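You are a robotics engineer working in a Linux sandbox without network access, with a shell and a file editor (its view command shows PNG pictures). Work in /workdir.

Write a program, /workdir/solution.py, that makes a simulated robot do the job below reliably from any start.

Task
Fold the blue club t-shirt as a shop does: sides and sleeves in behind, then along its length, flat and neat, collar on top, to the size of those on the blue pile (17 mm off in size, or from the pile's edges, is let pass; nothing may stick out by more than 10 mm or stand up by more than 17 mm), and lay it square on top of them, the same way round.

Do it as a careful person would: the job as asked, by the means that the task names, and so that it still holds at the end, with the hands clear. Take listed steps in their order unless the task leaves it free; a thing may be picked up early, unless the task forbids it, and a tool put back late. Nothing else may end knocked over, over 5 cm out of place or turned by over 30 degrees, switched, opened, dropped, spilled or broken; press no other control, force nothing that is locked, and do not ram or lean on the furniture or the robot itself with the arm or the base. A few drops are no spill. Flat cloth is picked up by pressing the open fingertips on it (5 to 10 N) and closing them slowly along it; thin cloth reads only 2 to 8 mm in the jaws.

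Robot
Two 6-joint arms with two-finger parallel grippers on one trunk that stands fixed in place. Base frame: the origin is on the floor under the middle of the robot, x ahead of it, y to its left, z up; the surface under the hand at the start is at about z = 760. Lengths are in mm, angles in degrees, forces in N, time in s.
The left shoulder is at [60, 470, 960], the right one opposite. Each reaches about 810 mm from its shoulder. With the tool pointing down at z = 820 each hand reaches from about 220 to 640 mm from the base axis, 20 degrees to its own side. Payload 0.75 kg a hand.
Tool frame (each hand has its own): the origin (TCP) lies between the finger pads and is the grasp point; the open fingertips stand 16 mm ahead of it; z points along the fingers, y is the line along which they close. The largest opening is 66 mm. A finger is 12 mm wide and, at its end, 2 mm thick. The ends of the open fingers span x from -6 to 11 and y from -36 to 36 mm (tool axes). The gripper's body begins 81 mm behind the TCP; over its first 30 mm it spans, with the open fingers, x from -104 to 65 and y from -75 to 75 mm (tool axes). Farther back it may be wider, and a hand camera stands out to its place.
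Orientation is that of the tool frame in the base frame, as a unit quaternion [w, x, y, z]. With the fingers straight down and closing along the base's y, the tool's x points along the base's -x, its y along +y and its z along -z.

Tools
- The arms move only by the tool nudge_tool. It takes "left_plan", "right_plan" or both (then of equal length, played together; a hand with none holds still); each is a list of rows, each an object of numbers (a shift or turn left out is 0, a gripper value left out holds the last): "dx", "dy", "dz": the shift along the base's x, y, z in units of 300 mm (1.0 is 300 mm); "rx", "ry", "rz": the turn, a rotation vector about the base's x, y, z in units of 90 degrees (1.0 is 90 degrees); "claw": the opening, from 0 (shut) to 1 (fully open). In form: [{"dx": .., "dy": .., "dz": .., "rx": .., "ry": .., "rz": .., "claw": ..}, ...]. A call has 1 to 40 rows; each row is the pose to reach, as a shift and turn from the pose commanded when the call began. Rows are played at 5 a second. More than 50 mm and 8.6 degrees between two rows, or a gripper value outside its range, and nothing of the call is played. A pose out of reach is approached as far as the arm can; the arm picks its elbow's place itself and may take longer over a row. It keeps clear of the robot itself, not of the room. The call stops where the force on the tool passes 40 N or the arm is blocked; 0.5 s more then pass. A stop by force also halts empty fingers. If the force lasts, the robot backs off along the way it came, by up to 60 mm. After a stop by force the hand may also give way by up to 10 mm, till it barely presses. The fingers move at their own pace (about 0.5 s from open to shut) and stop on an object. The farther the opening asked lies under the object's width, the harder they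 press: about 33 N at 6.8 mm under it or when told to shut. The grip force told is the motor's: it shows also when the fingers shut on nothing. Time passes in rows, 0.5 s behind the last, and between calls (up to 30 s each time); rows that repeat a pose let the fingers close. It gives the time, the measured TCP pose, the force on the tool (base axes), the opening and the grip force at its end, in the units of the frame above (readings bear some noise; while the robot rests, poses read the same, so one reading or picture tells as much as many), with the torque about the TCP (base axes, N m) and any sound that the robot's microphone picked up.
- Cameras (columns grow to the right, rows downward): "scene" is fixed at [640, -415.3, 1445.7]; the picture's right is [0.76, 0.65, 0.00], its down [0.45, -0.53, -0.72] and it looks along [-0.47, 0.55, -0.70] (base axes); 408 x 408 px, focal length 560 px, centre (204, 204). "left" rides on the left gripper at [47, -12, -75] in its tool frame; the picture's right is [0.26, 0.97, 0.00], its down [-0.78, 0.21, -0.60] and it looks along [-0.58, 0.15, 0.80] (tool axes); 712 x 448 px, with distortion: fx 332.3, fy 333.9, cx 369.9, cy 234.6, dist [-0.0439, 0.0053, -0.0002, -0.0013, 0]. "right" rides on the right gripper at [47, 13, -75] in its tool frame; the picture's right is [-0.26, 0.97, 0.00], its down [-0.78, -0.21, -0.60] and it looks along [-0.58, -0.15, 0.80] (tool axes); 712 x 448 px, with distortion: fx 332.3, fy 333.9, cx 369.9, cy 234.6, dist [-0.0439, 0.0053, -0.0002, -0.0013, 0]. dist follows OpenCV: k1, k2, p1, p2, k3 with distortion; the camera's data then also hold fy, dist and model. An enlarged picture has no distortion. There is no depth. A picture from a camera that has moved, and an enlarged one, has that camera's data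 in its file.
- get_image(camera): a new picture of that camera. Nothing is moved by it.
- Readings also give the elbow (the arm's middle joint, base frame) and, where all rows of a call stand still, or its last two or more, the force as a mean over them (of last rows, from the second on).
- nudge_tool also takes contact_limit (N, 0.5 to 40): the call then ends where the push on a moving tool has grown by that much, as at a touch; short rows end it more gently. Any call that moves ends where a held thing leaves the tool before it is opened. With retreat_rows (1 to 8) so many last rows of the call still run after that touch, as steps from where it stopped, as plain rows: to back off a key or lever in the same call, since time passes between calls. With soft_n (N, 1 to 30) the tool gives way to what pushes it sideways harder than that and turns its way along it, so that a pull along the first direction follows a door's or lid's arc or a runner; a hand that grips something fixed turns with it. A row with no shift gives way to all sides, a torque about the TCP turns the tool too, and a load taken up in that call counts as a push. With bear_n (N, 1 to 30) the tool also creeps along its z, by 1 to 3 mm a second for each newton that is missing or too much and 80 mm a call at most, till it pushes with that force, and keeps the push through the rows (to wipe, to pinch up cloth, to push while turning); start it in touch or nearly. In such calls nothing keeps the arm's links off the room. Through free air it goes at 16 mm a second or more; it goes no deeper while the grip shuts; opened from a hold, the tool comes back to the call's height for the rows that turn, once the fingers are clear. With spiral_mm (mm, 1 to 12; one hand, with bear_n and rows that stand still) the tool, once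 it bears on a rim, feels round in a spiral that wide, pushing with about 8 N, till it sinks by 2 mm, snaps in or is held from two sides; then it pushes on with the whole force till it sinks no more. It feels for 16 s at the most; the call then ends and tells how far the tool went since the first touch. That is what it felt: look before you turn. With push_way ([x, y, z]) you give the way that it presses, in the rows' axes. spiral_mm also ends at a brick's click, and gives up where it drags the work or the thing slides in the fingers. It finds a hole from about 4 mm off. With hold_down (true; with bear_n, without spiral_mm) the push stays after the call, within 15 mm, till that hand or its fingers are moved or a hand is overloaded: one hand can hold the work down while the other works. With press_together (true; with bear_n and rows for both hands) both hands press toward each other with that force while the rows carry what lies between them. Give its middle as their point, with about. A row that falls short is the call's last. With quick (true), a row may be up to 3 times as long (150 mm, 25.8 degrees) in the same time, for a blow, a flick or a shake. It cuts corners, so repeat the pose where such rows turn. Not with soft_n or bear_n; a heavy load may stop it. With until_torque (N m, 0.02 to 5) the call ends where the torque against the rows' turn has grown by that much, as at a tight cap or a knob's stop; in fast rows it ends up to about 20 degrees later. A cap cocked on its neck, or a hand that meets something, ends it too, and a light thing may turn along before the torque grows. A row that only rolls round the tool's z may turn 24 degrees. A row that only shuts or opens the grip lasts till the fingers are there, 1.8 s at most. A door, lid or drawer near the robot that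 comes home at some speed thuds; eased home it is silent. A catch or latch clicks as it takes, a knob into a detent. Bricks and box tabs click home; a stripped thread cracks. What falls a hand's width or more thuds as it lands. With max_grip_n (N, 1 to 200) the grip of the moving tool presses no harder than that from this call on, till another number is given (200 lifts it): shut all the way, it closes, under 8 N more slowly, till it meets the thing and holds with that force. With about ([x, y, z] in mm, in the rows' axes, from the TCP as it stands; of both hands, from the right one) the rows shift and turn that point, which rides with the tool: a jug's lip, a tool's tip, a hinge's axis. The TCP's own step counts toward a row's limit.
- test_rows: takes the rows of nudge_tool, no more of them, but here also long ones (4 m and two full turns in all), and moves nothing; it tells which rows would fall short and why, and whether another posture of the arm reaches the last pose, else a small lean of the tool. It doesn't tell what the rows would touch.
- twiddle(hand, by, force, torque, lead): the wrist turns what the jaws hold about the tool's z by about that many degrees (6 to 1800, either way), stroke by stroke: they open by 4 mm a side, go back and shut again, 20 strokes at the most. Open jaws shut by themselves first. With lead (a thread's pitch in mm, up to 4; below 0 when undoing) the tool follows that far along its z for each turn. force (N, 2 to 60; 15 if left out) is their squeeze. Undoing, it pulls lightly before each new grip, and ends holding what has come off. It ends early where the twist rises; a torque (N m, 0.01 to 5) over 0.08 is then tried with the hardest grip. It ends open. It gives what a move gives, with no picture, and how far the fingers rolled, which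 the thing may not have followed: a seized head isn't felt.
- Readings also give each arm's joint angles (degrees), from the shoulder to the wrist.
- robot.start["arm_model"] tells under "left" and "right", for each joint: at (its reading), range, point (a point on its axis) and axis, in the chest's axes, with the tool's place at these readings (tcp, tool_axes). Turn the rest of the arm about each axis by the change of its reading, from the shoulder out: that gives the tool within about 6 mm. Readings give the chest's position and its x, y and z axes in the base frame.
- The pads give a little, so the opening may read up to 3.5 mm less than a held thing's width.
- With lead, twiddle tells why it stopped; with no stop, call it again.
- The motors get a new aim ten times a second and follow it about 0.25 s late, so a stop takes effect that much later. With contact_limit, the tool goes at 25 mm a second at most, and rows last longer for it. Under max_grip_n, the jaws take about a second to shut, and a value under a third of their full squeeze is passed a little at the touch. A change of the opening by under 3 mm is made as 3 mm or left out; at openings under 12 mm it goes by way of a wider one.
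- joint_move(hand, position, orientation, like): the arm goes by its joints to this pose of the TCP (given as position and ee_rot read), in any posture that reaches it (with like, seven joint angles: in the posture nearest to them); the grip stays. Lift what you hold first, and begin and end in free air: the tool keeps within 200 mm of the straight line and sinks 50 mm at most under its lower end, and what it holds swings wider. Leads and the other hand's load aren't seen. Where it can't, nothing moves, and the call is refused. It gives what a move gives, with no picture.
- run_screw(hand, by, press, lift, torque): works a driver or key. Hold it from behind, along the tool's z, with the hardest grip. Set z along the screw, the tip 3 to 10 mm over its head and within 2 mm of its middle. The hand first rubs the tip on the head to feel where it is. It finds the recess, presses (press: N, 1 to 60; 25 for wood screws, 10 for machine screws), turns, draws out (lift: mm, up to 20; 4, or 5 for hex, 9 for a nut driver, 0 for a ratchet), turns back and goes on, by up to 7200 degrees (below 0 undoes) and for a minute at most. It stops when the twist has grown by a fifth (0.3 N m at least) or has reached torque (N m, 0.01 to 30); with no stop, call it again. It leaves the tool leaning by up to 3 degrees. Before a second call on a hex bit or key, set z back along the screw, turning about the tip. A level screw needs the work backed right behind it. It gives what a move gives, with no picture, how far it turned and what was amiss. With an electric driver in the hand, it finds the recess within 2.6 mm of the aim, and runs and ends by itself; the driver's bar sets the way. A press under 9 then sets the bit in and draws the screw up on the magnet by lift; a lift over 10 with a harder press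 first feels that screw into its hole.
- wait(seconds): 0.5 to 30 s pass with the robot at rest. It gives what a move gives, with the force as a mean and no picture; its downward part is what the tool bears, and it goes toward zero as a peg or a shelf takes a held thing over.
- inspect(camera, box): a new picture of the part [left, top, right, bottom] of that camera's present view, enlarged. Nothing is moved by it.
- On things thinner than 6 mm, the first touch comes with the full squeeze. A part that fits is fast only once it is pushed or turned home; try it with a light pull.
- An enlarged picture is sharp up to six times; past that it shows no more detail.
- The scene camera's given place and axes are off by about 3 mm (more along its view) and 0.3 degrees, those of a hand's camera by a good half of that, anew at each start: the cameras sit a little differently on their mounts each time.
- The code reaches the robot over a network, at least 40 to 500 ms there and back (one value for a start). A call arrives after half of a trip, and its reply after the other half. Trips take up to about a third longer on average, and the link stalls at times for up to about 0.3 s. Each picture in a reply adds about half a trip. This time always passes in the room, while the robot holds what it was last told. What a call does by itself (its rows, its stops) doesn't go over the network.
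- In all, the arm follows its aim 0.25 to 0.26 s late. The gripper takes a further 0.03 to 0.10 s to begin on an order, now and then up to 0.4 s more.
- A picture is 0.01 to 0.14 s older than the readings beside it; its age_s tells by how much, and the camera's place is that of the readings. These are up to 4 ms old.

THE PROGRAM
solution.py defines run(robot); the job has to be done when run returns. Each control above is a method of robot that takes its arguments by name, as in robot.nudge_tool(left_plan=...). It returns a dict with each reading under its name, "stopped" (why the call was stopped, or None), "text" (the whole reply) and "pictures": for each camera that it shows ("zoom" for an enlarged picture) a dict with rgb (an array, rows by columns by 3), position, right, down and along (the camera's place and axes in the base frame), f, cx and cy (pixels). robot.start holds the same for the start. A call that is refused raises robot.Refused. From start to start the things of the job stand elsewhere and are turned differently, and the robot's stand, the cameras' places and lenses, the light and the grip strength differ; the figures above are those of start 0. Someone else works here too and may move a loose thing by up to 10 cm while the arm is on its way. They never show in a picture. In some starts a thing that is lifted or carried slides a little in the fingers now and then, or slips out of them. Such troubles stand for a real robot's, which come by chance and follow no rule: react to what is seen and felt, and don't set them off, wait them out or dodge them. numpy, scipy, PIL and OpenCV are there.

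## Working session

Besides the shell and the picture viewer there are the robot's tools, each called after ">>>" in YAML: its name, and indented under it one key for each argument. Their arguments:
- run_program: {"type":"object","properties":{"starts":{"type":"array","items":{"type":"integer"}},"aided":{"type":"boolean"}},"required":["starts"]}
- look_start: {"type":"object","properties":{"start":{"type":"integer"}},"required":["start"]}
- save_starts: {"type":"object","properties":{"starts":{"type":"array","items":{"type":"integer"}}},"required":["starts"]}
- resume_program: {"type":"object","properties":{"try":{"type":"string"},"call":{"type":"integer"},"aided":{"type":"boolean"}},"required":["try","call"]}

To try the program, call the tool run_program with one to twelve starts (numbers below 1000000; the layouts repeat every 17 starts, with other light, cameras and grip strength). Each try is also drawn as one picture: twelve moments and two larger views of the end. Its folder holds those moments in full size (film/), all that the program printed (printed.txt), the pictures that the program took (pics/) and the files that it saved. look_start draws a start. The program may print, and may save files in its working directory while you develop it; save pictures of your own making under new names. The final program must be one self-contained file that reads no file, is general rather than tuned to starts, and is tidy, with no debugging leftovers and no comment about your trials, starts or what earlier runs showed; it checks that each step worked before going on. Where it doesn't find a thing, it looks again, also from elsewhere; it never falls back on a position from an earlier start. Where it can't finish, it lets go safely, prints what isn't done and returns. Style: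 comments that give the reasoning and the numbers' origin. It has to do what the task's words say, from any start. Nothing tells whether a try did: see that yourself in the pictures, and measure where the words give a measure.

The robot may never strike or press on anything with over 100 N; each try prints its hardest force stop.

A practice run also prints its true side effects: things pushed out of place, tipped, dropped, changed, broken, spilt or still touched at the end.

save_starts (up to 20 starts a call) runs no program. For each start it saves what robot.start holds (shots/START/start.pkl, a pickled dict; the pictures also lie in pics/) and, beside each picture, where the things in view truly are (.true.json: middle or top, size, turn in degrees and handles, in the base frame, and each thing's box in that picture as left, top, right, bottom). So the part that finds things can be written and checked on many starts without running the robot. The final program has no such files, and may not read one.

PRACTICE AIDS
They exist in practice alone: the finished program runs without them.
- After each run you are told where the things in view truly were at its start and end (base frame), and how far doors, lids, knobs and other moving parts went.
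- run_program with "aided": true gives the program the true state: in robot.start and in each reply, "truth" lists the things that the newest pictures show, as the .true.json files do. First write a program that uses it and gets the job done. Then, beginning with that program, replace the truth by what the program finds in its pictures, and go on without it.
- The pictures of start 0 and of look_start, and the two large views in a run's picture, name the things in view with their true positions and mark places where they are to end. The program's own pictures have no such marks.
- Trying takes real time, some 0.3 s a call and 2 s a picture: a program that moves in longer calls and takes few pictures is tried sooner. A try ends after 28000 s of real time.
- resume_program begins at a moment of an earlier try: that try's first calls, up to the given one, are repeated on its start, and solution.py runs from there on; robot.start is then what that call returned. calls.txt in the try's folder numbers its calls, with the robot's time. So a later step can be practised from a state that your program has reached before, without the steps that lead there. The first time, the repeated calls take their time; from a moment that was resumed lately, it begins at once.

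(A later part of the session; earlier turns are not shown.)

View /workdir/v/m.png

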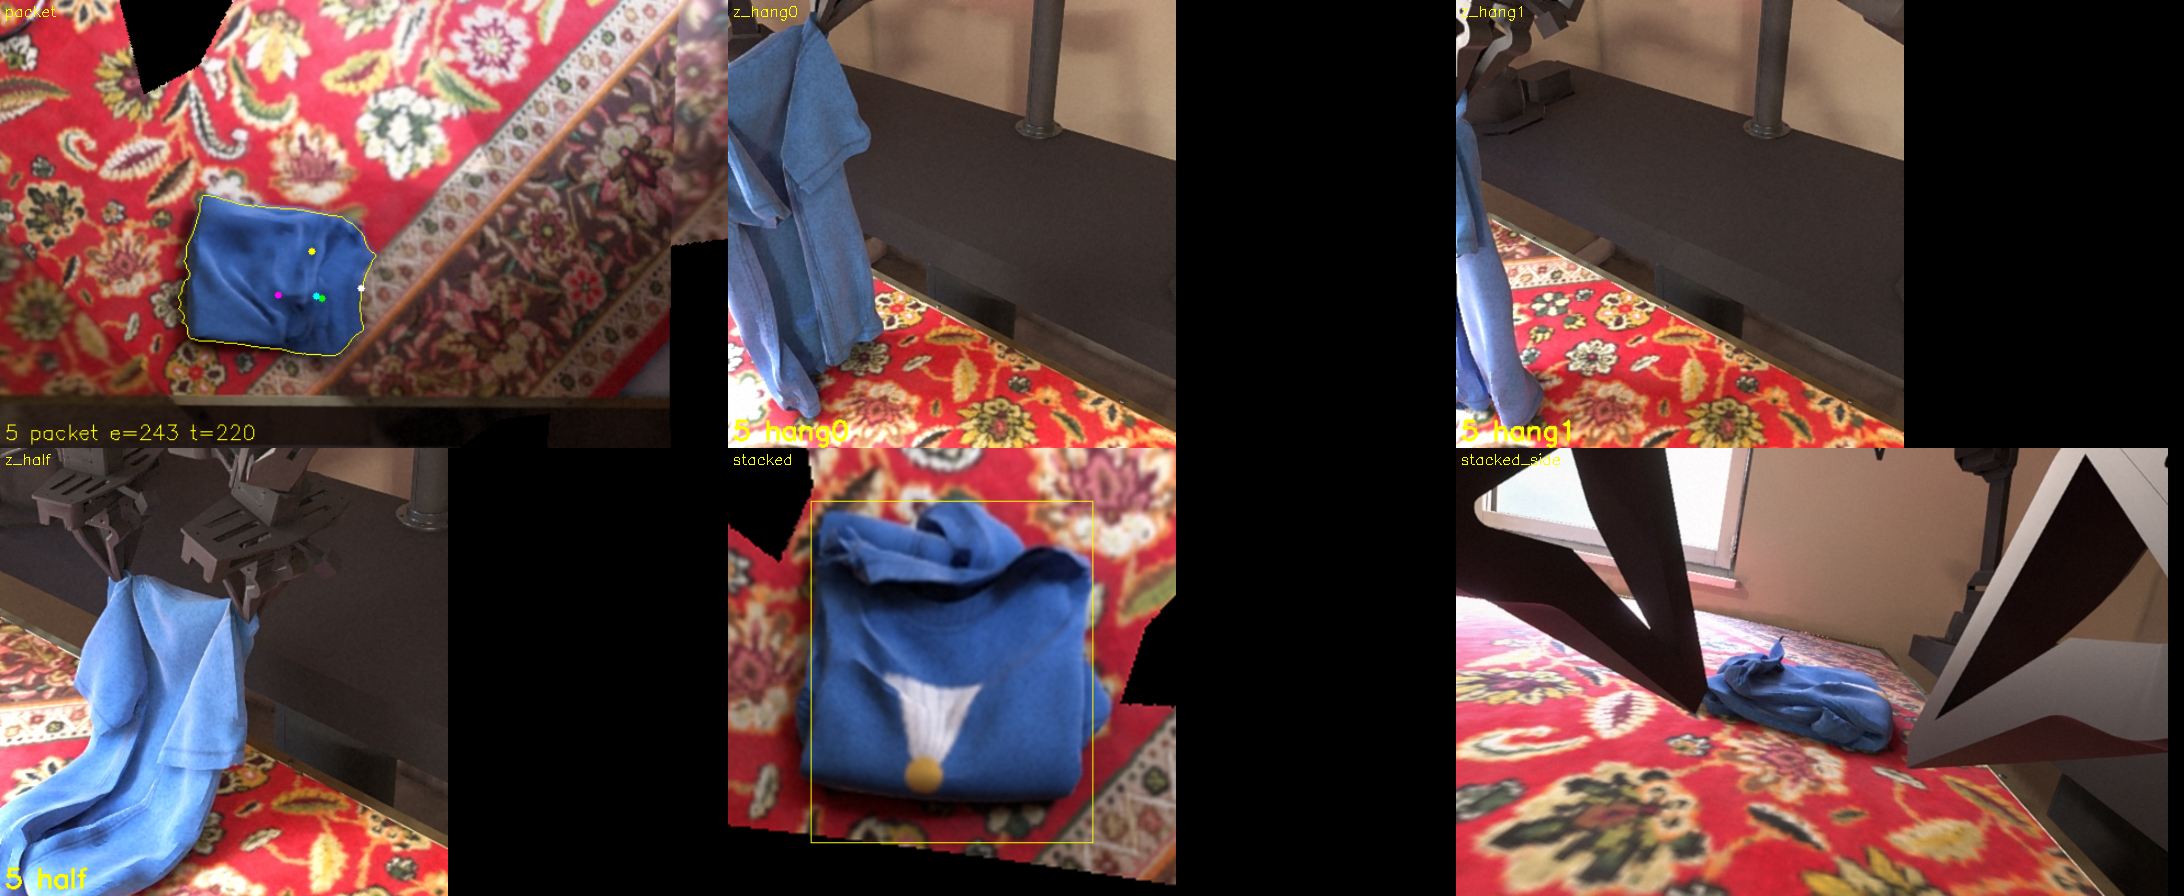

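```bash
cd /workdir && ls src old && wc -l src/*.py && cat mk.sh
```

```text
old:
025
030
031
032
a_head.py
b_view.py
c_arm.py
d_sight.py
dbg.py
e_cloth.py
exp_036.py
f_fold.py
g_pile.py

src:
a_head.py
b_view.py
c_arm.py
d_sight.py
dbg.py
e_cloth.py
f_fold.py
g_pile.py
   64 src/a_head.py
  241 src/b_view.py
  383 src/c_arm.py
  243 src/d_sight.py
   67 src/dbg.py
  166 src/e_cloth.py
  267 src/f_fold.py
  148 src/g_pile.py
 1579 total
#!/bin/bash
# builds the practice program: library + debugging aids + experiment
cd /workdir; cat src/[a-z]_*.py src/dbg.py xlib.py ${1:-exp.py} > solution.py; python3 -c "import ast;ast.parse(open('/workdir/solution.py').read())"; date
```

```bash
cd /workdir && cat src/a_head.py src/b_view.py src/c_arm.py
```

```text
import re

import numpy as np
import cv2
from scipy import ndimage
from scipy.optimize import least_squares
from scipy.spatial.transform import Rotation

HANDS = ("left", "right")
TABLE_Z = 760.0
UP = np.array([0.0, 0.0, 1.0])


def unit(v):
    v = np.asarray(v, float)
    return v / max(np.linalg.norm(v), 1e-9)


def norm(v):
    return float(np.linalg.norm(v))


def rot(vector):
    """Rotation matrix of a rotation vector in radians."""
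    return cv2.Rodrigues(np.asarray(vector, float))[0]


def rotvec(matrix):
    return Rotation.from_matrix(matrix).as_rotvec()


def at(xy, height=0.0):
    """The point so far above the table."""
    return np.array([xy[0], xy[1], TABLE_Z + height])


def across(v):
    """A plane vector turned a quarter turn to the left."""
    return np.array([-v[1], v[0]])


def heading(degrees):
    return np.array([np.cos(np.radians(degrees)), np.sin(np.radians(degrees))])


def bearing(v):
    return float(np.degrees(np.arctan2(v[1], v[0])))


def wrap(degrees):
    return (degrees + 180.0) % 360.0 - 180.0


def disc(radius):
    return cv2.getStructuringElement(cv2.MORPH_ELLIPSE, (2 * radius + 1,) * 2)


def grow(mask, radius):
    return cv2.dilate(mask.astype(np.uint8), disc(radius)) > 0


def shrink(mask, radius):
    return cv2.erode(mask.astype(np.uint8), disc(radius)) > 0


# ---------------------------------------------------------------- pictures

# Top views are drawn on one grid over the table: rows run along x, columns along y.
CELL = 1.5
GRID_ORIGIN = np.array([150.0, -810.0])
GRID_SHAPE = (520, 1000)

# Outlines of the fingers in the left camera, as tangents (right, down); the right
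# camera is its mirror image. They are drawn a little wide, as the mounts vary.
OPEN_FINGERS = (
    [(-1.3, -0.27), (-0.30, -0.335), (-0.30, -0.21), (-0.90, 0.78), (-1.3, 0.78)],
    [(0.325, -0.175), (0.262, -0.07), (0.435, 0.78), (1.3, 0.78), (1.3, 0.30), (0.87, 0.13)],
)
SHUT_FINGERS = (
    [(0.01, -0.26), (-0.30, -0.13), (-0.52, -0.16), (-0.67, -0.07), (-0.79, 0.20), (-0.80, 0.38),
     (-1.1, 0.78), (1.0, 0.78), (0.91, 0.35), (0.82, 0.13), (0.46, 0.05)],
)


def to_cells(xy):
    """Table coordinates to (column, row) of the grid."""
    return ((np.asarray(xy, float)[..., :2] - GRID_ORIGIN) / CELL)[..., ::-1]


def from_cells(cells):
    return np.asarray(cells, float)[..., ::-1] * CELL + GRID_ORIGIN


GRID_XY = from_cells(np.dstack(np.meshgrid(np.arange(GRID_SHAPE[1]),
                                           np.arange(GRID_SHAPE[0])))).astype(np.float32)


def blueness(rgb):
    """How much of a pixel's colour is blue over red, -1 to 1, whatever its brightness."""
    rgb = rgb.astype(np.float32)
    return (rgb[..., 2] - rgb[..., 0]) / (rgb[..., 2] + rgb[..., 0] + 16.0)


class View:
    """One picture with its camera; place and axes are corrected once it has been located."""

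    def __init__(self, picture, camera, opening=None):
        self.camera = camera
        self.rgb = np.asarray(picture["rgb"])
        self.told_place = np.array(picture["position"], float)
        axes = np.array([picture["right"], picture["down"], picture["along"]], float).T
        self.told_axes = Rotation.from_matrix(axes).as_matrix()
        self.place, self.axes = self.told_place.copy(), self.told_axes.copy()
        self.focal = np.array([picture["f"], picture.get("fy", picture["f"])], float)
        self.centre = np.array([picture["cx"], picture["cy"]], float)
        self.dist = np.array(picture.get("dist", np.zeros(5)), float)
        self.located = False
        self.clear = np.ones(self.rgb.shape[:2], np.uint8)
        if opening is not None:
            for outline in OPEN_FINGERS if opening > 60 else SHUT_FINGERS + OPEN_FINGERS * (opening > 12):
                outline = np.array(outline) * (1 if camera == "left" else -1, 1)
                cv2.fillPoly(self.clear, [np.int32(np.round(self.pixels(outline)))], 0)

    def pixels(self, tangents):
        x, y = tangents[..., 0], tangents[..., 1]
        k1, k2, p1, p2, k3 = self.dist.astype(x.dtype)
        r2 = np.minimum(x * x + y * y, 3.0)
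        gain = 1 + r2 * (k1 + r2 * (k2 + r2 * k3))
        u = x * gain + 2 * p1 * x * y + p2 * (r2 + 2 * x * x)
        v = y * gain + 2 * p2 * x * y + p1 * (r2 + 2 * y * y)
        return np.stack([u, v], -1) * self.focal.astype(x.dtype) + self.centre.astype(x.dtype)

    def tangents(self, points):
        """Directions of base-frame points in the camera; points behind it land far outside."""
        points = np.asarray(points)
        local = (points - self.place.astype(points.dtype)) @ self.axes.astype(points.dtype)
        return np.where(local[..., 2:] > 5, local[..., :2] / np.maximum(local[..., 2:], 5), 3)

    def project(self, points):
        return self.pixels(self.tangents(points))

    def rays(self, pixels):
        matrix = np.array([[self.focal[0], 0, self.centre[0]], [0, self.focal[1], self.centre[1]], [0, 0, 1]])
        flat = cv2.undistortPoints(np.asarray(pixels, float).reshape(-1, 1, 2), matrix, self.dist)[:, 0]
        return np.c_[flat, np.ones(len(flat))] @ self.axes.T

    def on_plane(self, pixels, height=0.0):
        rays = self.rays(pixels)
        return (self.place + rays * ((TABLE_Z + height - self.place[2]) / rays[:, 2:]))[:, :2]

    def from_above(self, height=0.0):
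        """The picture redrawn on the grid: colours, what is seen, and mm per pixel there."""
        points = np.dstack([GRID_XY, np.full(GRID_SHAPE, TABLE_Z + height, np.float32)])
        uv = np.ascontiguousarray(self.project(points), np.float32)
        colours = cv2.remap(self.rgb, uv, None, cv2.INTER_LINEAR)
        seen = cv2.remap(self.clear * 255, uv, None, cv2.INTER_LINEAR) > 250
        offset = points - self.place.astype(np.float32)
        reach = np.linalg.norm(offset, axis=2)
        depth = np.maximum(offset @ self.axes[:, 2].astype(np.float32), 1)
        coarse = np.sqrt(depth ** 3 / max(self.place[2] - TABLE_Z - height, 1)) / self.focal[0]
        return colours, seen & (reach < 4 * (self.place[2] - TABLE_Z)), coarse.astype(np.float32)

    def pattern(self):
        """The table cover's pattern from above, free of the lighting, and where it shows."""
        colours, seen, coarse = self.from_above()
        smooth = cv2.GaussianBlur(colours, (0, 0), 1.0)
        blue = shrink(blueness(smooth) > 0.15, 3)
        lit = cv2.blur(smooth.max(2), (9, 9)) > 14
        seen = shrink(seen & lit & ~grow(blue, 7), 1) & (coarse < 4.5)
        weight = seen.astype(np.float32)
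        green = np.log(smooth[..., 1].astype(np.float32) + 12)
        mean = cv2.GaussianBlur(green * weight, (0, 0), 6) / (cv2.GaussianBlur(weight, (0, 0), 6) + 1e-6)
        return (green - mean) * weight, seen, coarse


def match_patches(pattern, seen, reference, known, search, half=14, most=110):
    """Pairs of table points that show the same piece of pattern in two top views."""
    size = (2 * half + 1,) * 2
    whole = cv2.blur(seen.astype(np.float32), size) > 0.97
    whole &= cv2.blur(pattern * pattern, size) > 0.08 ** 2
    whole &= cv2.blur(known.astype(np.float32), size) > 0.8
    margin = half + search
    whole[:margin] = whole[-margin - 1:] = whole[:, :margin] = whole[:, -margin - 1:] = False
    stride = max(6, int(np.sqrt(whole.sum() / most)))
    pairs = []
    for row, col in np.argwhere(whole[::stride, ::stride]) * stride:
        patch = pattern[row - half:row + half + 1, col - half:col + half + 1]
        area = reference[row - margin:row + margin + 1, col - margin:col + margin + 1]
        score = cv2.matchTemplate(area, patch, cv2.TM_CCOEFF_NORMED)
        _, best, _, (u, v) = cv2.minMaxLoc(score)
        if best < 0.55 or not (0 < u < 2 * search and 0 < v < 2 * search):
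            continue
        du = (score[v, u + 1] - score[v, u - 1]) / (2 * (2 * best - score[v, u + 1] - score[v, u - 1]) + 1e-9)
        dv = (score[v + 1, u] - score[v - 1, u]) / (2 * (2 * best - score[v + 1, u] - score[v - 1, u]) + 1e-9)
        pairs.append([(col, row), (col + u + du - search, row + v + dv - search)])
    return from_cells(np.array(pairs, float).reshape(-1, 2, 2))


def consistent(pairs, tolerance):
    """The pairs that one mapping between two views of a plane explains."""
    if len(pairs) < 8:
        return pairs[:0]
    _, good = cv2.findHomography(pairs[:, 0], pairs[:, 1], cv2.RANSAC, tolerance)
    good = np.zeros(len(pairs), bool) if good is None else good[:, 0] > 0
    return pairs[good] if good.sum() >= max(8, 0.3 * len(pairs)) else pairs[:0]


def local_rays(view, xy):
    return (np.c_[xy, np.full(len(xy), TABLE_Z)] - view.place) @ view.axes


def hit_table(place, axes, rays):
    rays = rays @ axes.T
    return place[:2] + rays[:, :2] * ((TABLE_Z - place[2]) / rays[:, 2:])


class TableMap:
    """The pattern of the table cover as a map, on which every later picture is located.

    The arms' readings are degrees off, which is centimetres on the table; the
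    pattern gives a camera's place to about a millimetre.
    """

    def __init__(self, views):
        for search, tolerance in ((40, 5.0), (10, 2.5), (4, 1.5)):
            links = self.adjust(views, search, tolerance)
        self.sum = np.zeros(GRID_SHAPE, np.float32)
        self.weight = np.zeros(GRID_SHAPE, np.float32)
        for view, count in zip(views, links):
            view.located = count >= 25
            if view.located:
                self.add(view)

    @staticmethod
    def adjust(views, search, tolerance):
        """Move all cameras till their pictures agree; the told poses are weak anchors."""
        tops = [view.pattern() for view in views]
        ties, links = [], np.zeros(len(views), int)
        for i in range(len(views)):
            for j in range(i):
                pairs = consistent(match_patches(*tops[i][:2], *tops[j][:2], search, most=50), tolerance)
                if len(pairs):
                    ties.append((i, j, local_rays(views[i], pairs[:, 0]), local_rays(views[j], pairs[:, 1])))
                    links[[i, j]] += len(pairs)
        # Errors of the told poses as the robot's description gives them (mm, radians).
        slack = np.array([[3] * 3 + [0.005] * 3 if v.camera == "scene" else [7] * 3 + [0.07] * 3 for v in views])

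        now = np.array([np.r_[v.place - v.told_place, rotvec(v.axes @ v.told_axes.T)] for v in views])

        def poses(x):
            moves = now + x.reshape(-1, 6) * slack
            return [(v.told_place + d[:3], rot(d[3:]) @ v.told_axes) for v, d in zip(views, moves)]

        def misfit(x):
            cameras = poses(x)
            gaps = [(hit_table(*cameras[i], a) - hit_table(*cameras[j], b)).ravel() for i, j, a, b in ties]
            return np.concatenate([gap / np.sqrt(1 + np.abs(gap)) for gap in gaps] + [x + (now / slack).ravel()])

        for view, pose in zip(views, poses(least_squares(misfit, np.zeros(now.size), max_nfev=15).x)):
            view.place, view.axes = pose
        return links

    def add(self, view, only_new=False):
        pattern, seen, coarse = view.pattern()
        weight = seen / np.maximum(coarse, 1.0) ** 4
        if only_new:
            weight[self.weight > 0] *= 0.05
        self.sum += pattern * weight
        self.weight += weight

    def locate(self, view, search=30):
        """Correct a view's pose by the map; it keeps its predicted pose if too little pattern shows."""
        reference = self.sum / (self.weight + 1e-9)
        place, axes = view.place, view.axes
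        slack = np.array([6.0] * 3 + [0.03] * 3)
        for reach, tolerance in ((search, 4.0), (5, 1.5)):
            pattern, seen, _ = view.pattern()
            pairs = consistent(match_patches(pattern, seen, reference, self.weight > 0, reach), tolerance)
            if len(pairs) < 12:
                view.place, view.axes = place, axes
                return False
            rays = local_rays(view, pairs[:, 0])

            def misfit(x):
                d = x * slack
                return np.r_[(hit_table(place + d[:3], rot(d[3:]) @ axes, rays) - pairs[:, 1]).ravel(), x]

            fit = least_squares(misfit, np.zeros(6))
            view.place, view.axes = place + (fit.x * slack)[:3], rot((fit.x * slack)[3:]) @ axes
        view.located = True
        return True


def top_view(views, height=0.0):
    """One picture from above, each spot taken from the views that show it best."""
    total = np.zeros(GRID_SHAPE + (3,), np.float32)
    weights = np.zeros(GRID_SHAPE, np.float32)
    for view in views:
        colours, seen, coarse = view.from_above(height)
        inward = np.minimum(cv2.distanceTransform(seen.astype(np.uint8), cv2.DIST_L2, 3) / 15, 1)
        weight = inward ** 2 / np.maximum(coarse, 0.7) ** 6
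        total += colours * weight[..., None]
        weights += weight
    return (total / (weights[..., None] + 1e-12)).astype(np.uint8), weights > 0


# ---------------------------------------------------------------- arms

TIP = np.array([2.5, 0.0, 16.0])   # middle of the fingertips in the tool frame
JAWS = 66.0
# From the fingertips, in tool axes: the gripper's cross-shaped body; with it the open fingers and the wrist.
BODY = np.array([(x, side * y, z) for x, y in ((-106, 40), (-25, 75), (25, 75), (63, 40))
                 for side in (1, -1) for z in (-97.0, -135.0)])
HAND = np.vstack([BODY, [(x, y, 0) for x in (-9, 9) for y in (-36, 36)],
                  [(*heading(angle) * 52, -250) for angle in range(0, 360, 45)]])
WAYS = np.array([unit(np.r_[heading(angle), slope]) for angle in range(0, 360, 10) for slope in (-1, -0.4, 0, 0.4, 1)])
APART = 14.0      # the least gap between the hands; each may be some millimetres from where it is thought to be
MOST_TURN = 138.0   # of a hand from the way that its arm points; the wrist ends at 175, and leaning uses up some
# Friction holds the three big joints still while their aim is within this much of them.
PLAY = np.radians([0.27, 0.62, 0.55])
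UPPER_ARM_KINK = 11.3   # the line shoulder-elbow leans this much more than the shoulder joint reads


def tool_axes(facing, lean=0.0):
    """Fingers level on the table; the tool leans by `lean` degrees, its tips toward `facing`.

    The hand camera looks toward `facing` too, and the fingers close across it.
    """
    angles = np.stack(np.broadcast_arrays(facing, np.negative(lean)), -1)
    return Rotation.from_euler("ZY", angles, degrees=True).as_matrix() * (-1, 1, -1)


def tipped(axes, way, degrees):
    """Tool axes leaned so much, with the tips toward `way`."""
    turns = np.multiply.outer(np.radians(degrees), np.r_[-across(heading(way)), 0])
    return Rotation.from_rotvec(turns).as_matrix() @ axes


def gaps(left_tip, left_axes, right_tip, right_axes):
    """The gap between the hands for each pair from two stacks of tool axes, by the plane that parts them best."""
    left, right = (WAYS @ (tip[:, None] + axes @ HAND.T) for tip, axes in ((left_tip, left_axes), (right_tip, right_axes)))
    return (right.min(2) - left.max(2)[:, None]).max(2)


class Pose:
< truncated lines 346-430 >
...(self.tcp + lead[:3], rot(lead[3:]) @ self.axes)

    def arrived(self, aim, offset, trust):
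        """Learn from where a move has ended."""
        self.moves += 1
        self.aim = aim
        jacobian = self.jacobian(self.tcp, self.axes)
        gap = np.r_[aim.tip - self.tcp, rotvec(aim.axes @ self.axes.T)]
        self.offset = self.offset + trust * (gap - jacobian[:, :3] @ self.strain - self.offset)
        self.strain = np.clip(np.linalg.lstsq(jacobian, gap - offset, rcond=None)[0][:3], -PLAY, PLAY)
        self.rest = gap - jacobian[:, :3] @ self.strain

    def carried(self, pose, shift):
        """The pose shifted a little by the big joints alone, so that the wrist's play stays out of it."""
        jacobian = self.jacobian(self.tcp, self.axes)[:, :3]
        levers = jacobian[:3] + np.cross(jacobian[3:].T, self.axes @ TIP).T
        turns = np.linalg.solve(levers.T @ levers + 30.0 ** 2 * np.eye(3), levers.T @ shift)
        return Pose(pose.tip + levers @ turns, rot(jacobian[3:] @ turns) @ pose.axes)

    def note(self, view):
        """Learn from a located picture how far the tool is from its reading."""
        turn = view.axes @ view.told_axes.T
        shift = view.place + turn @ (self.tcp - view.told_place) - self.tcp
        scale = np.array([2.0] * 3 + [0.012] * 3)   # how well a picture tells it (mm, radians)
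        rows = self.jacobian(self.tcp, self.axes) / scale[:, None]
        self.sightings.append((self.tcp, self.moves, rows.T @ rows, rows.T @ (np.r_[shift, rotvec(turn)] / scale)))

    def error(self, tcp, axes):
        """Shift and turn from reading to truth, as joint offsets fitted to near and recent sightings."""
        if not self.sightings:
            return np.zeros(6)
        places, moves, normals, sides = map(np.array, zip(*self.sightings[-40:]))
        weights = (0.5 + np.linalg.norm(places - tcp, axis=1) / 100 + 0.3 * np.minimum(self.moves - moves, 3)) ** -2
        offsets = np.linalg.solve(np.eye(6) / 0.04 ** 2 + np.tensordot(weights, normals, 1), weights @ sides)
        return self.jacobian(tcp, axes) @ offsets

    def truth_of(self, tcp, axes, opening=None):
        error = self.error(tcp, axes)
        axes = rot(error[3:]) @ axes
        return Pose(tcp + error[:3] + axes @ TIP, axes, opening)

    def reading_for(self, pose):
        """The reading at which the tool truly has this pose."""
        tcp = pose.tip - pose.axes @ TIP
        error = self.error(tcp, pose.axes)
        error = self.error(tcp - error[:3], rot(-error[3:]) @ pose.axes)
        return tcp - error[:3], rot(-error[3:]) @ pose.axes

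    def spare(self, tip, axes):
        """Degrees (or mm of clearance) left to the nearest limit, for a stack of tool axes."""
        error = self.error(tip - axes[0] @ TIP, axes[0])
        pointing = axes[:, :, 2] @ rot(-error[3:]).T
        wrist = tip - error[:3] - axes @ TIP - pointing * self.hand - self.shoulder
        span, radius = np.linalg.norm(wrist, axis=1), np.linalg.norm(wrist[:, :2], axis=1)
        cosine = (self.upper ** 2 - self.fore ** 2 + span ** 2) / (2 * span * self.upper)
        upper = np.arctan2(radius, wrist[:, 2]) - np.arccos(np.minimum(cosine, 1))
        elbow = self.upper * np.c_[wrist[:, :2] * (np.sin(upper) / radius)[:, None], np.cos(upper)]
        forearm = (wrist - elbow) / self.fore
        pitch = np.c_[-wrist[:, 1], wrist[:, 0], 0 * radius] / radius[:, None]
        ahead, aside, under = (np.sum(pointing * axis, 1) for axis in (forearm, pitch, np.cross(pitch, forearm)))
        bend, roll = np.degrees([np.arctan2(np.hypot(aside, under), ahead), np.arctan2(np.abs(aside), under)])
        body = tip + np.swapaxes(axes @ BODY.T, 1, 2)
        if self.pile is not None:
            over = np.abs(self.pile.local(body)) < (PILE_LENGTH / 2 + 25, PILE_WIDTH / 2 + 25)
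            body[..., 2] -= PILE_TOP * over.all(2)
        clearance = body[..., 2].min(1) - TABLE_Z
        # The arms stand on a bench: a wrist must stay ahead of x = 203 or over z = 980, as test_rows tells.
        bench = np.maximum(*(wrist + self.shoulder - (203, 0, 980)).T[::2])
        # Kept in hand: 14 mm of stretch, 1.5 degrees at the shoulder, 6 at the wrist and 8 mm under the
        # gripper's body. Near the straight wrist, or bent upward from it, the forearm would roll over.
        return np.min([(self.upper + self.fore - 14 - span) / 5, self.most_bend - 6 - bend, clearance - 8,
                       self.most_shoulder - 1.5 - np.degrees(upper) + UPPER_ARM_KINK, bend - 20, 95 - roll, bench / 3], 0)

    def leaned(self, pose):
        """The pose, leaned in the arm's plane no more than the arm needs to reach it, and what is then spare."""
        axes = tipped(pose.axes, bearing(pose.tip - self.shoulder), sorted(range(-60, 110), key=abs))
        spare = self.spare(pose.tip, axes)
        best = np.argmax(np.minimum(spare, 0))
        return Pose(pose.tip, axes[best], pose.opening), spare[best]

    def within_reach(self, pose):
        """The pose with the lean that it needs; if no lean will do, it is drawn in toward the shoulder."""
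        inward = np.r_[unit((self.shoulder - pose.tip)[:2]), 0.0]
        for short in range(0, 300, 3):
            near, spare = self.leaned(pose.shifted(inward * short, pose.opening))
            if spare >= 0:
                break
        return near

    def upright(self, tip, opening=None, turn=0.0):
        """Fingers down at `tip`, turned so much from the way that the arm points."""
        return Pose(tip, tool_axes(bearing(tip - self.shoulder) + turn), opening)

    def gaze(self, point, turn, lean, distance):
        """The pose from which the left camera sees `point` between the open fingers; it leans more if it must."""
        sight = np.array([44.5, -12, -91]) + distance * np.array([-0.332, 0.083, 0.94])   # from the fingertips
        for axes in tool_axes(bearing(point - self.shoulder) + turn, np.arange(lean, 70, 3.0)):
            if self.spare(point - axes @ sight, axes[None])[0] >= 0:
                break
        return Pose(point - axes @ sight, axes, JAWS)

    def halfway(self, first, second):
        """The pose between two others. The wrist can't roll round by the back, so it takes the long way."""
        middle = first.toward(second, 0.5)
        turns = [wrap(pose.facing() - bearing(pose.tip - self.shoulder)) for pose in (first, second)]
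        return self.upright(middle.tip, middle.opening, np.mean(turns)) if np.ptp(turns) > 130 else middle

    def stances(self, tip, ridge, turns):
        """The best ways to stand at `tip` with both fingertips level, for a ridge of cloth that runs along
        `ridge`, the hand's turn being between the two `turns`: their faults, and their tool axes."""
        straight = bearing(tip - self.shoulder)
        turn, lean = np.mgrid[0:360:5, -52:53:4].reshape(2, -1)
        turn = wrap(turn + ridge - straight)
        axes = tool_axes(straight + turn, lean)
        fault = (wrap(2 * (straight + turn - ridge)) / 2) ** 2 + 0.1 * lean ** 2 + 0.005 * turn ** 2
        fault[(self.spare(tip, axes) < 0.5) | (turn < turns[0]) | (turn > turns[1])] = np.inf
        best = np.argsort(fault)[:150]
        return fault[best], axes[best]


class Trouble(Exception):
    """A step has not worked; what lies on the table has to be looked at afresh."""


class Rig:
    """Both arms and their cameras."""

    def __init__(self, robot):
        self.robot = robot
        self.arms = {hand: Arm(hand, robot.start) for hand in HANDS}
        self.map = None

    def pose(self, hand):
        """Where the hand truly is."""
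        arm = self.arms[hand]
        return arm.truth_of(arm.tcp, arm.axes, arm.opening)

    def send(self, rows, **options):
        """One call of the arms' tool; the rows are aims, for each hand."""
        arguments = {}
        for hand in rows[0]:
            start = self.arms[hand].aim
            arguments[hand + "_plan"] = plan = []
            for pose in (row[hand] for row in rows):
                values = np.r_[(pose.tip - start.tip) / 300, rotvec(pose.axes @ start.axes.T) / (np.pi / 2)]
                plan.append(dict(zip(("dx", "dy", "dz", "rx", "ry", "rz"), map(float, values))))
                if pose.opening is not None:
                    plan[-1]["claw"] = float(np.clip(pose.opening / JAWS, 0, 1))
        reply = self.robot.nudge_tool(**arguments, **options)
        for arm in self.arms.values():
            arm.read(reply)
        return reply

    def play(self, plans, fine=False, **options):
        """Play rows of true poses, as many for each hand. Fine moves go on from the last one's error."""
        arms = {hand: self.arms[hand] for hand in plans}
        wanted = [{hand: Pose(*arms[hand].reading_for(pose), pose.opening) for hand, pose in zip(plans, poses)}
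                  for poses in zip(*plans.values())]
        while wanted:
            offsets = {hand: arm.rest if fine else arm.offset for hand, arm in arms.items()}
            aims = [arm.aims_for([row[hand] for row in wanted], offsets[hand]) for hand, arm in arms.items()]
            rows, served, last = [], [], {hand: arm.aim for hand, arm in arms.items()}
            for index, poses in enumerate(zip(*aims)):   # no step may pass 50 mm or 8.6 degrees
                row = dict(zip(arms, poses))
                parts = max(last[hand].steps_to(row[hand], 49.5, 8.5) for hand in arms)
                rows += [{hand: last[hand].toward(row[hand], (i + 1) / parts) for hand in arms} for i in range(parts)]
                served += [index] * (parts - 1) + [index + 1]
                last = row
            reply = self.send(rows[:40], **options)
            # A row that falls short is the call's last; that hand's aim is then as far as it has got.
            short = dict(re.findall(r"(left|right) hand out of reach[^:]*: row (\d+)", reply["text"]))
            end = min([len(rows), 40] + [int(row) for row in short.values()]) - 1
            done = max(served[end], served[end - 1] * (end > 0) + bool(short))
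            for hand, arm in arms.items():
                aim = Pose(rows[end][hand].tip, rows[end][hand].axes)
                if reply["stopped"] or hand in short or norm(aim.tip - arm.tcp - offsets[hand][:3]) > 40:
                    aim = arm.likely_aim(reply["stopped"])
                # Only a free arm tells its usual error, and the first moves tell most.
                free = arm.opening > 20 and not fine and done == len(wanted)
                arm.arrived(aim, offsets[hand], max(0.25, 1 / (1.3 + arm.moves)) * free)
            if reply["stopped"]:
                raise Trouble("a move was stopped: %s" % reply["stopped"])
            goal, wanted = wanted[done - 1], wanted[done:]
            if done and any(norm(goal[hand].tip - arm.tcp) > 45 for hand, arm in arms.items()):
                raise Trouble("an arm has fallen short")

    def reachable(self, poses, linked):
        """The poses as the arms can take them. Linked hands hold one cloth: where one falls short, both give way."""
        for _ in range(3):
            near = {hand: self.arms[hand].within_reach(pose) for hand, pose in poses.items()}
            short = max((near[hand].tip - poses[hand].tip for hand in poses), key=norm)
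            if not linked or norm(short) < 1:
                break
            poses = {hand: pose.shifted(short, pose.opening) for hand, pose in poses.items()}
        if len(near) == 2:   # where the hands come close, the left one leans out of the way
            left, right = near["left"], near["right"]
            axes = tipped(left.axes, bearing(right.tip - left.tip), np.arange(0, 60, 2.0))
            room = np.minimum(gaps(left.tip, axes, right.tip, right.axes[None])[:, 0], APART)
            room[1:] += 5 * np.minimum(self.arms["left"].spare(left.tip, axes)[1:], 0)
            near["left"] = Pose(left.tip, axes[np.argmax(room)], left.opening)
            if room.max() < APART - 6: print('DBG close', room.max(), left.tip, right.tip)
        return near

    def stances(self, grips):
        """Level poses for one hand or both, clear of each other; `grips` holds what Arm.stances takes."""
        faults, axes = zip(*(self.arms[hand].stances(*grip) for hand, grip in grips.items()))
        tips, fault = [grip[0] for grip in grips.values()], faults[0]
        if len(grips) == 2:
            fault = np.where(gaps(tips[0], axes[0], tips[1], axes[1]) < APART, np.inf, np.add.outer(*faults))
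        if np.isinf(fault.min()):
            return None
        best = np.unravel_index(np.argmin(fault), fault.shape)
        return {hand: Pose(tip, stack[i]) for hand, tip, stack, i in zip(grips, tips, axes, best)}

    def go(self, *waypoints, step=42.0, turn=7.5, stay=0, linked=False, fine=False):
        """Lead the hands through waypoints (each a pose for every hand), leaning them as reach demands."""
        last, rows = {hand: self.pose(hand) for hand in waypoints[0]}, []
        for poses in waypoints:
            poses = self.reachable(poses, linked)
            middle = {hand: self.arms[hand].halfway(last[hand], poses[hand]) for hand in poses}
            count = max(middle[hand].steps_to(poses[hand], step / 2, turn / 2) for hand in poses)
            for share in np.linspace(0, 2, count + 1)[1:]:
                ends = (last, middle, share) if share < 1 else (middle, poses, share - 1)
                rows.append(self.reachable({h: ends[0][h].toward(ends[1][h], ends[2]) for h in poses}, linked))
            last = poses
        self.play({hand: [row[hand] for row in rows + rows[-1:] * stay] for hand in last}, fine)

    def settle(self, tips, tolerance=2.0, tries=2):
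        """Friction leaves the fingertips some millimetres off: move on by what is missing."""
        for _ in range(tries):
            plans = {}
            for hand, tip in tips.items():
                now = self.pose(hand)
                if norm(tip - now.tip) > tolerance:
                    plans[hand] = [self.arms[hand].carried(now, (tip - now.tip) * share) for share in (0.6, 1.0)]
            if not plans:
                break
            self.play(plans, fine=True)

    def grip(self, openings, **options):
        """Move the fingers alone."""
        self.send([{hand: self.arms[hand].aim.shifted(0, opening) for hand, opening in openings.items()}], **options)

    def view(self, hand, picture):
        """A hand camera's picture, with its pose as far as the arm's errors are known."""
        arm = self.arms[hand]
        view = View(picture, hand, arm.opening)
        error = arm.error(arm.tcp, arm.axes)
        turn = rot(error[3:])
        view.place = arm.tcp + error[:3] + turn @ (view.told_place - arm.tcp)
        view.axes = turn @ view.told_axes
        return view

    def look(self, hand):
        view = self.view(hand, self.robot.get_image(camera=hand)["pictures"][hand])
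        if self.map is not None and self.map.locate(view):
            self.arms[hand].note(view)
        return view
```

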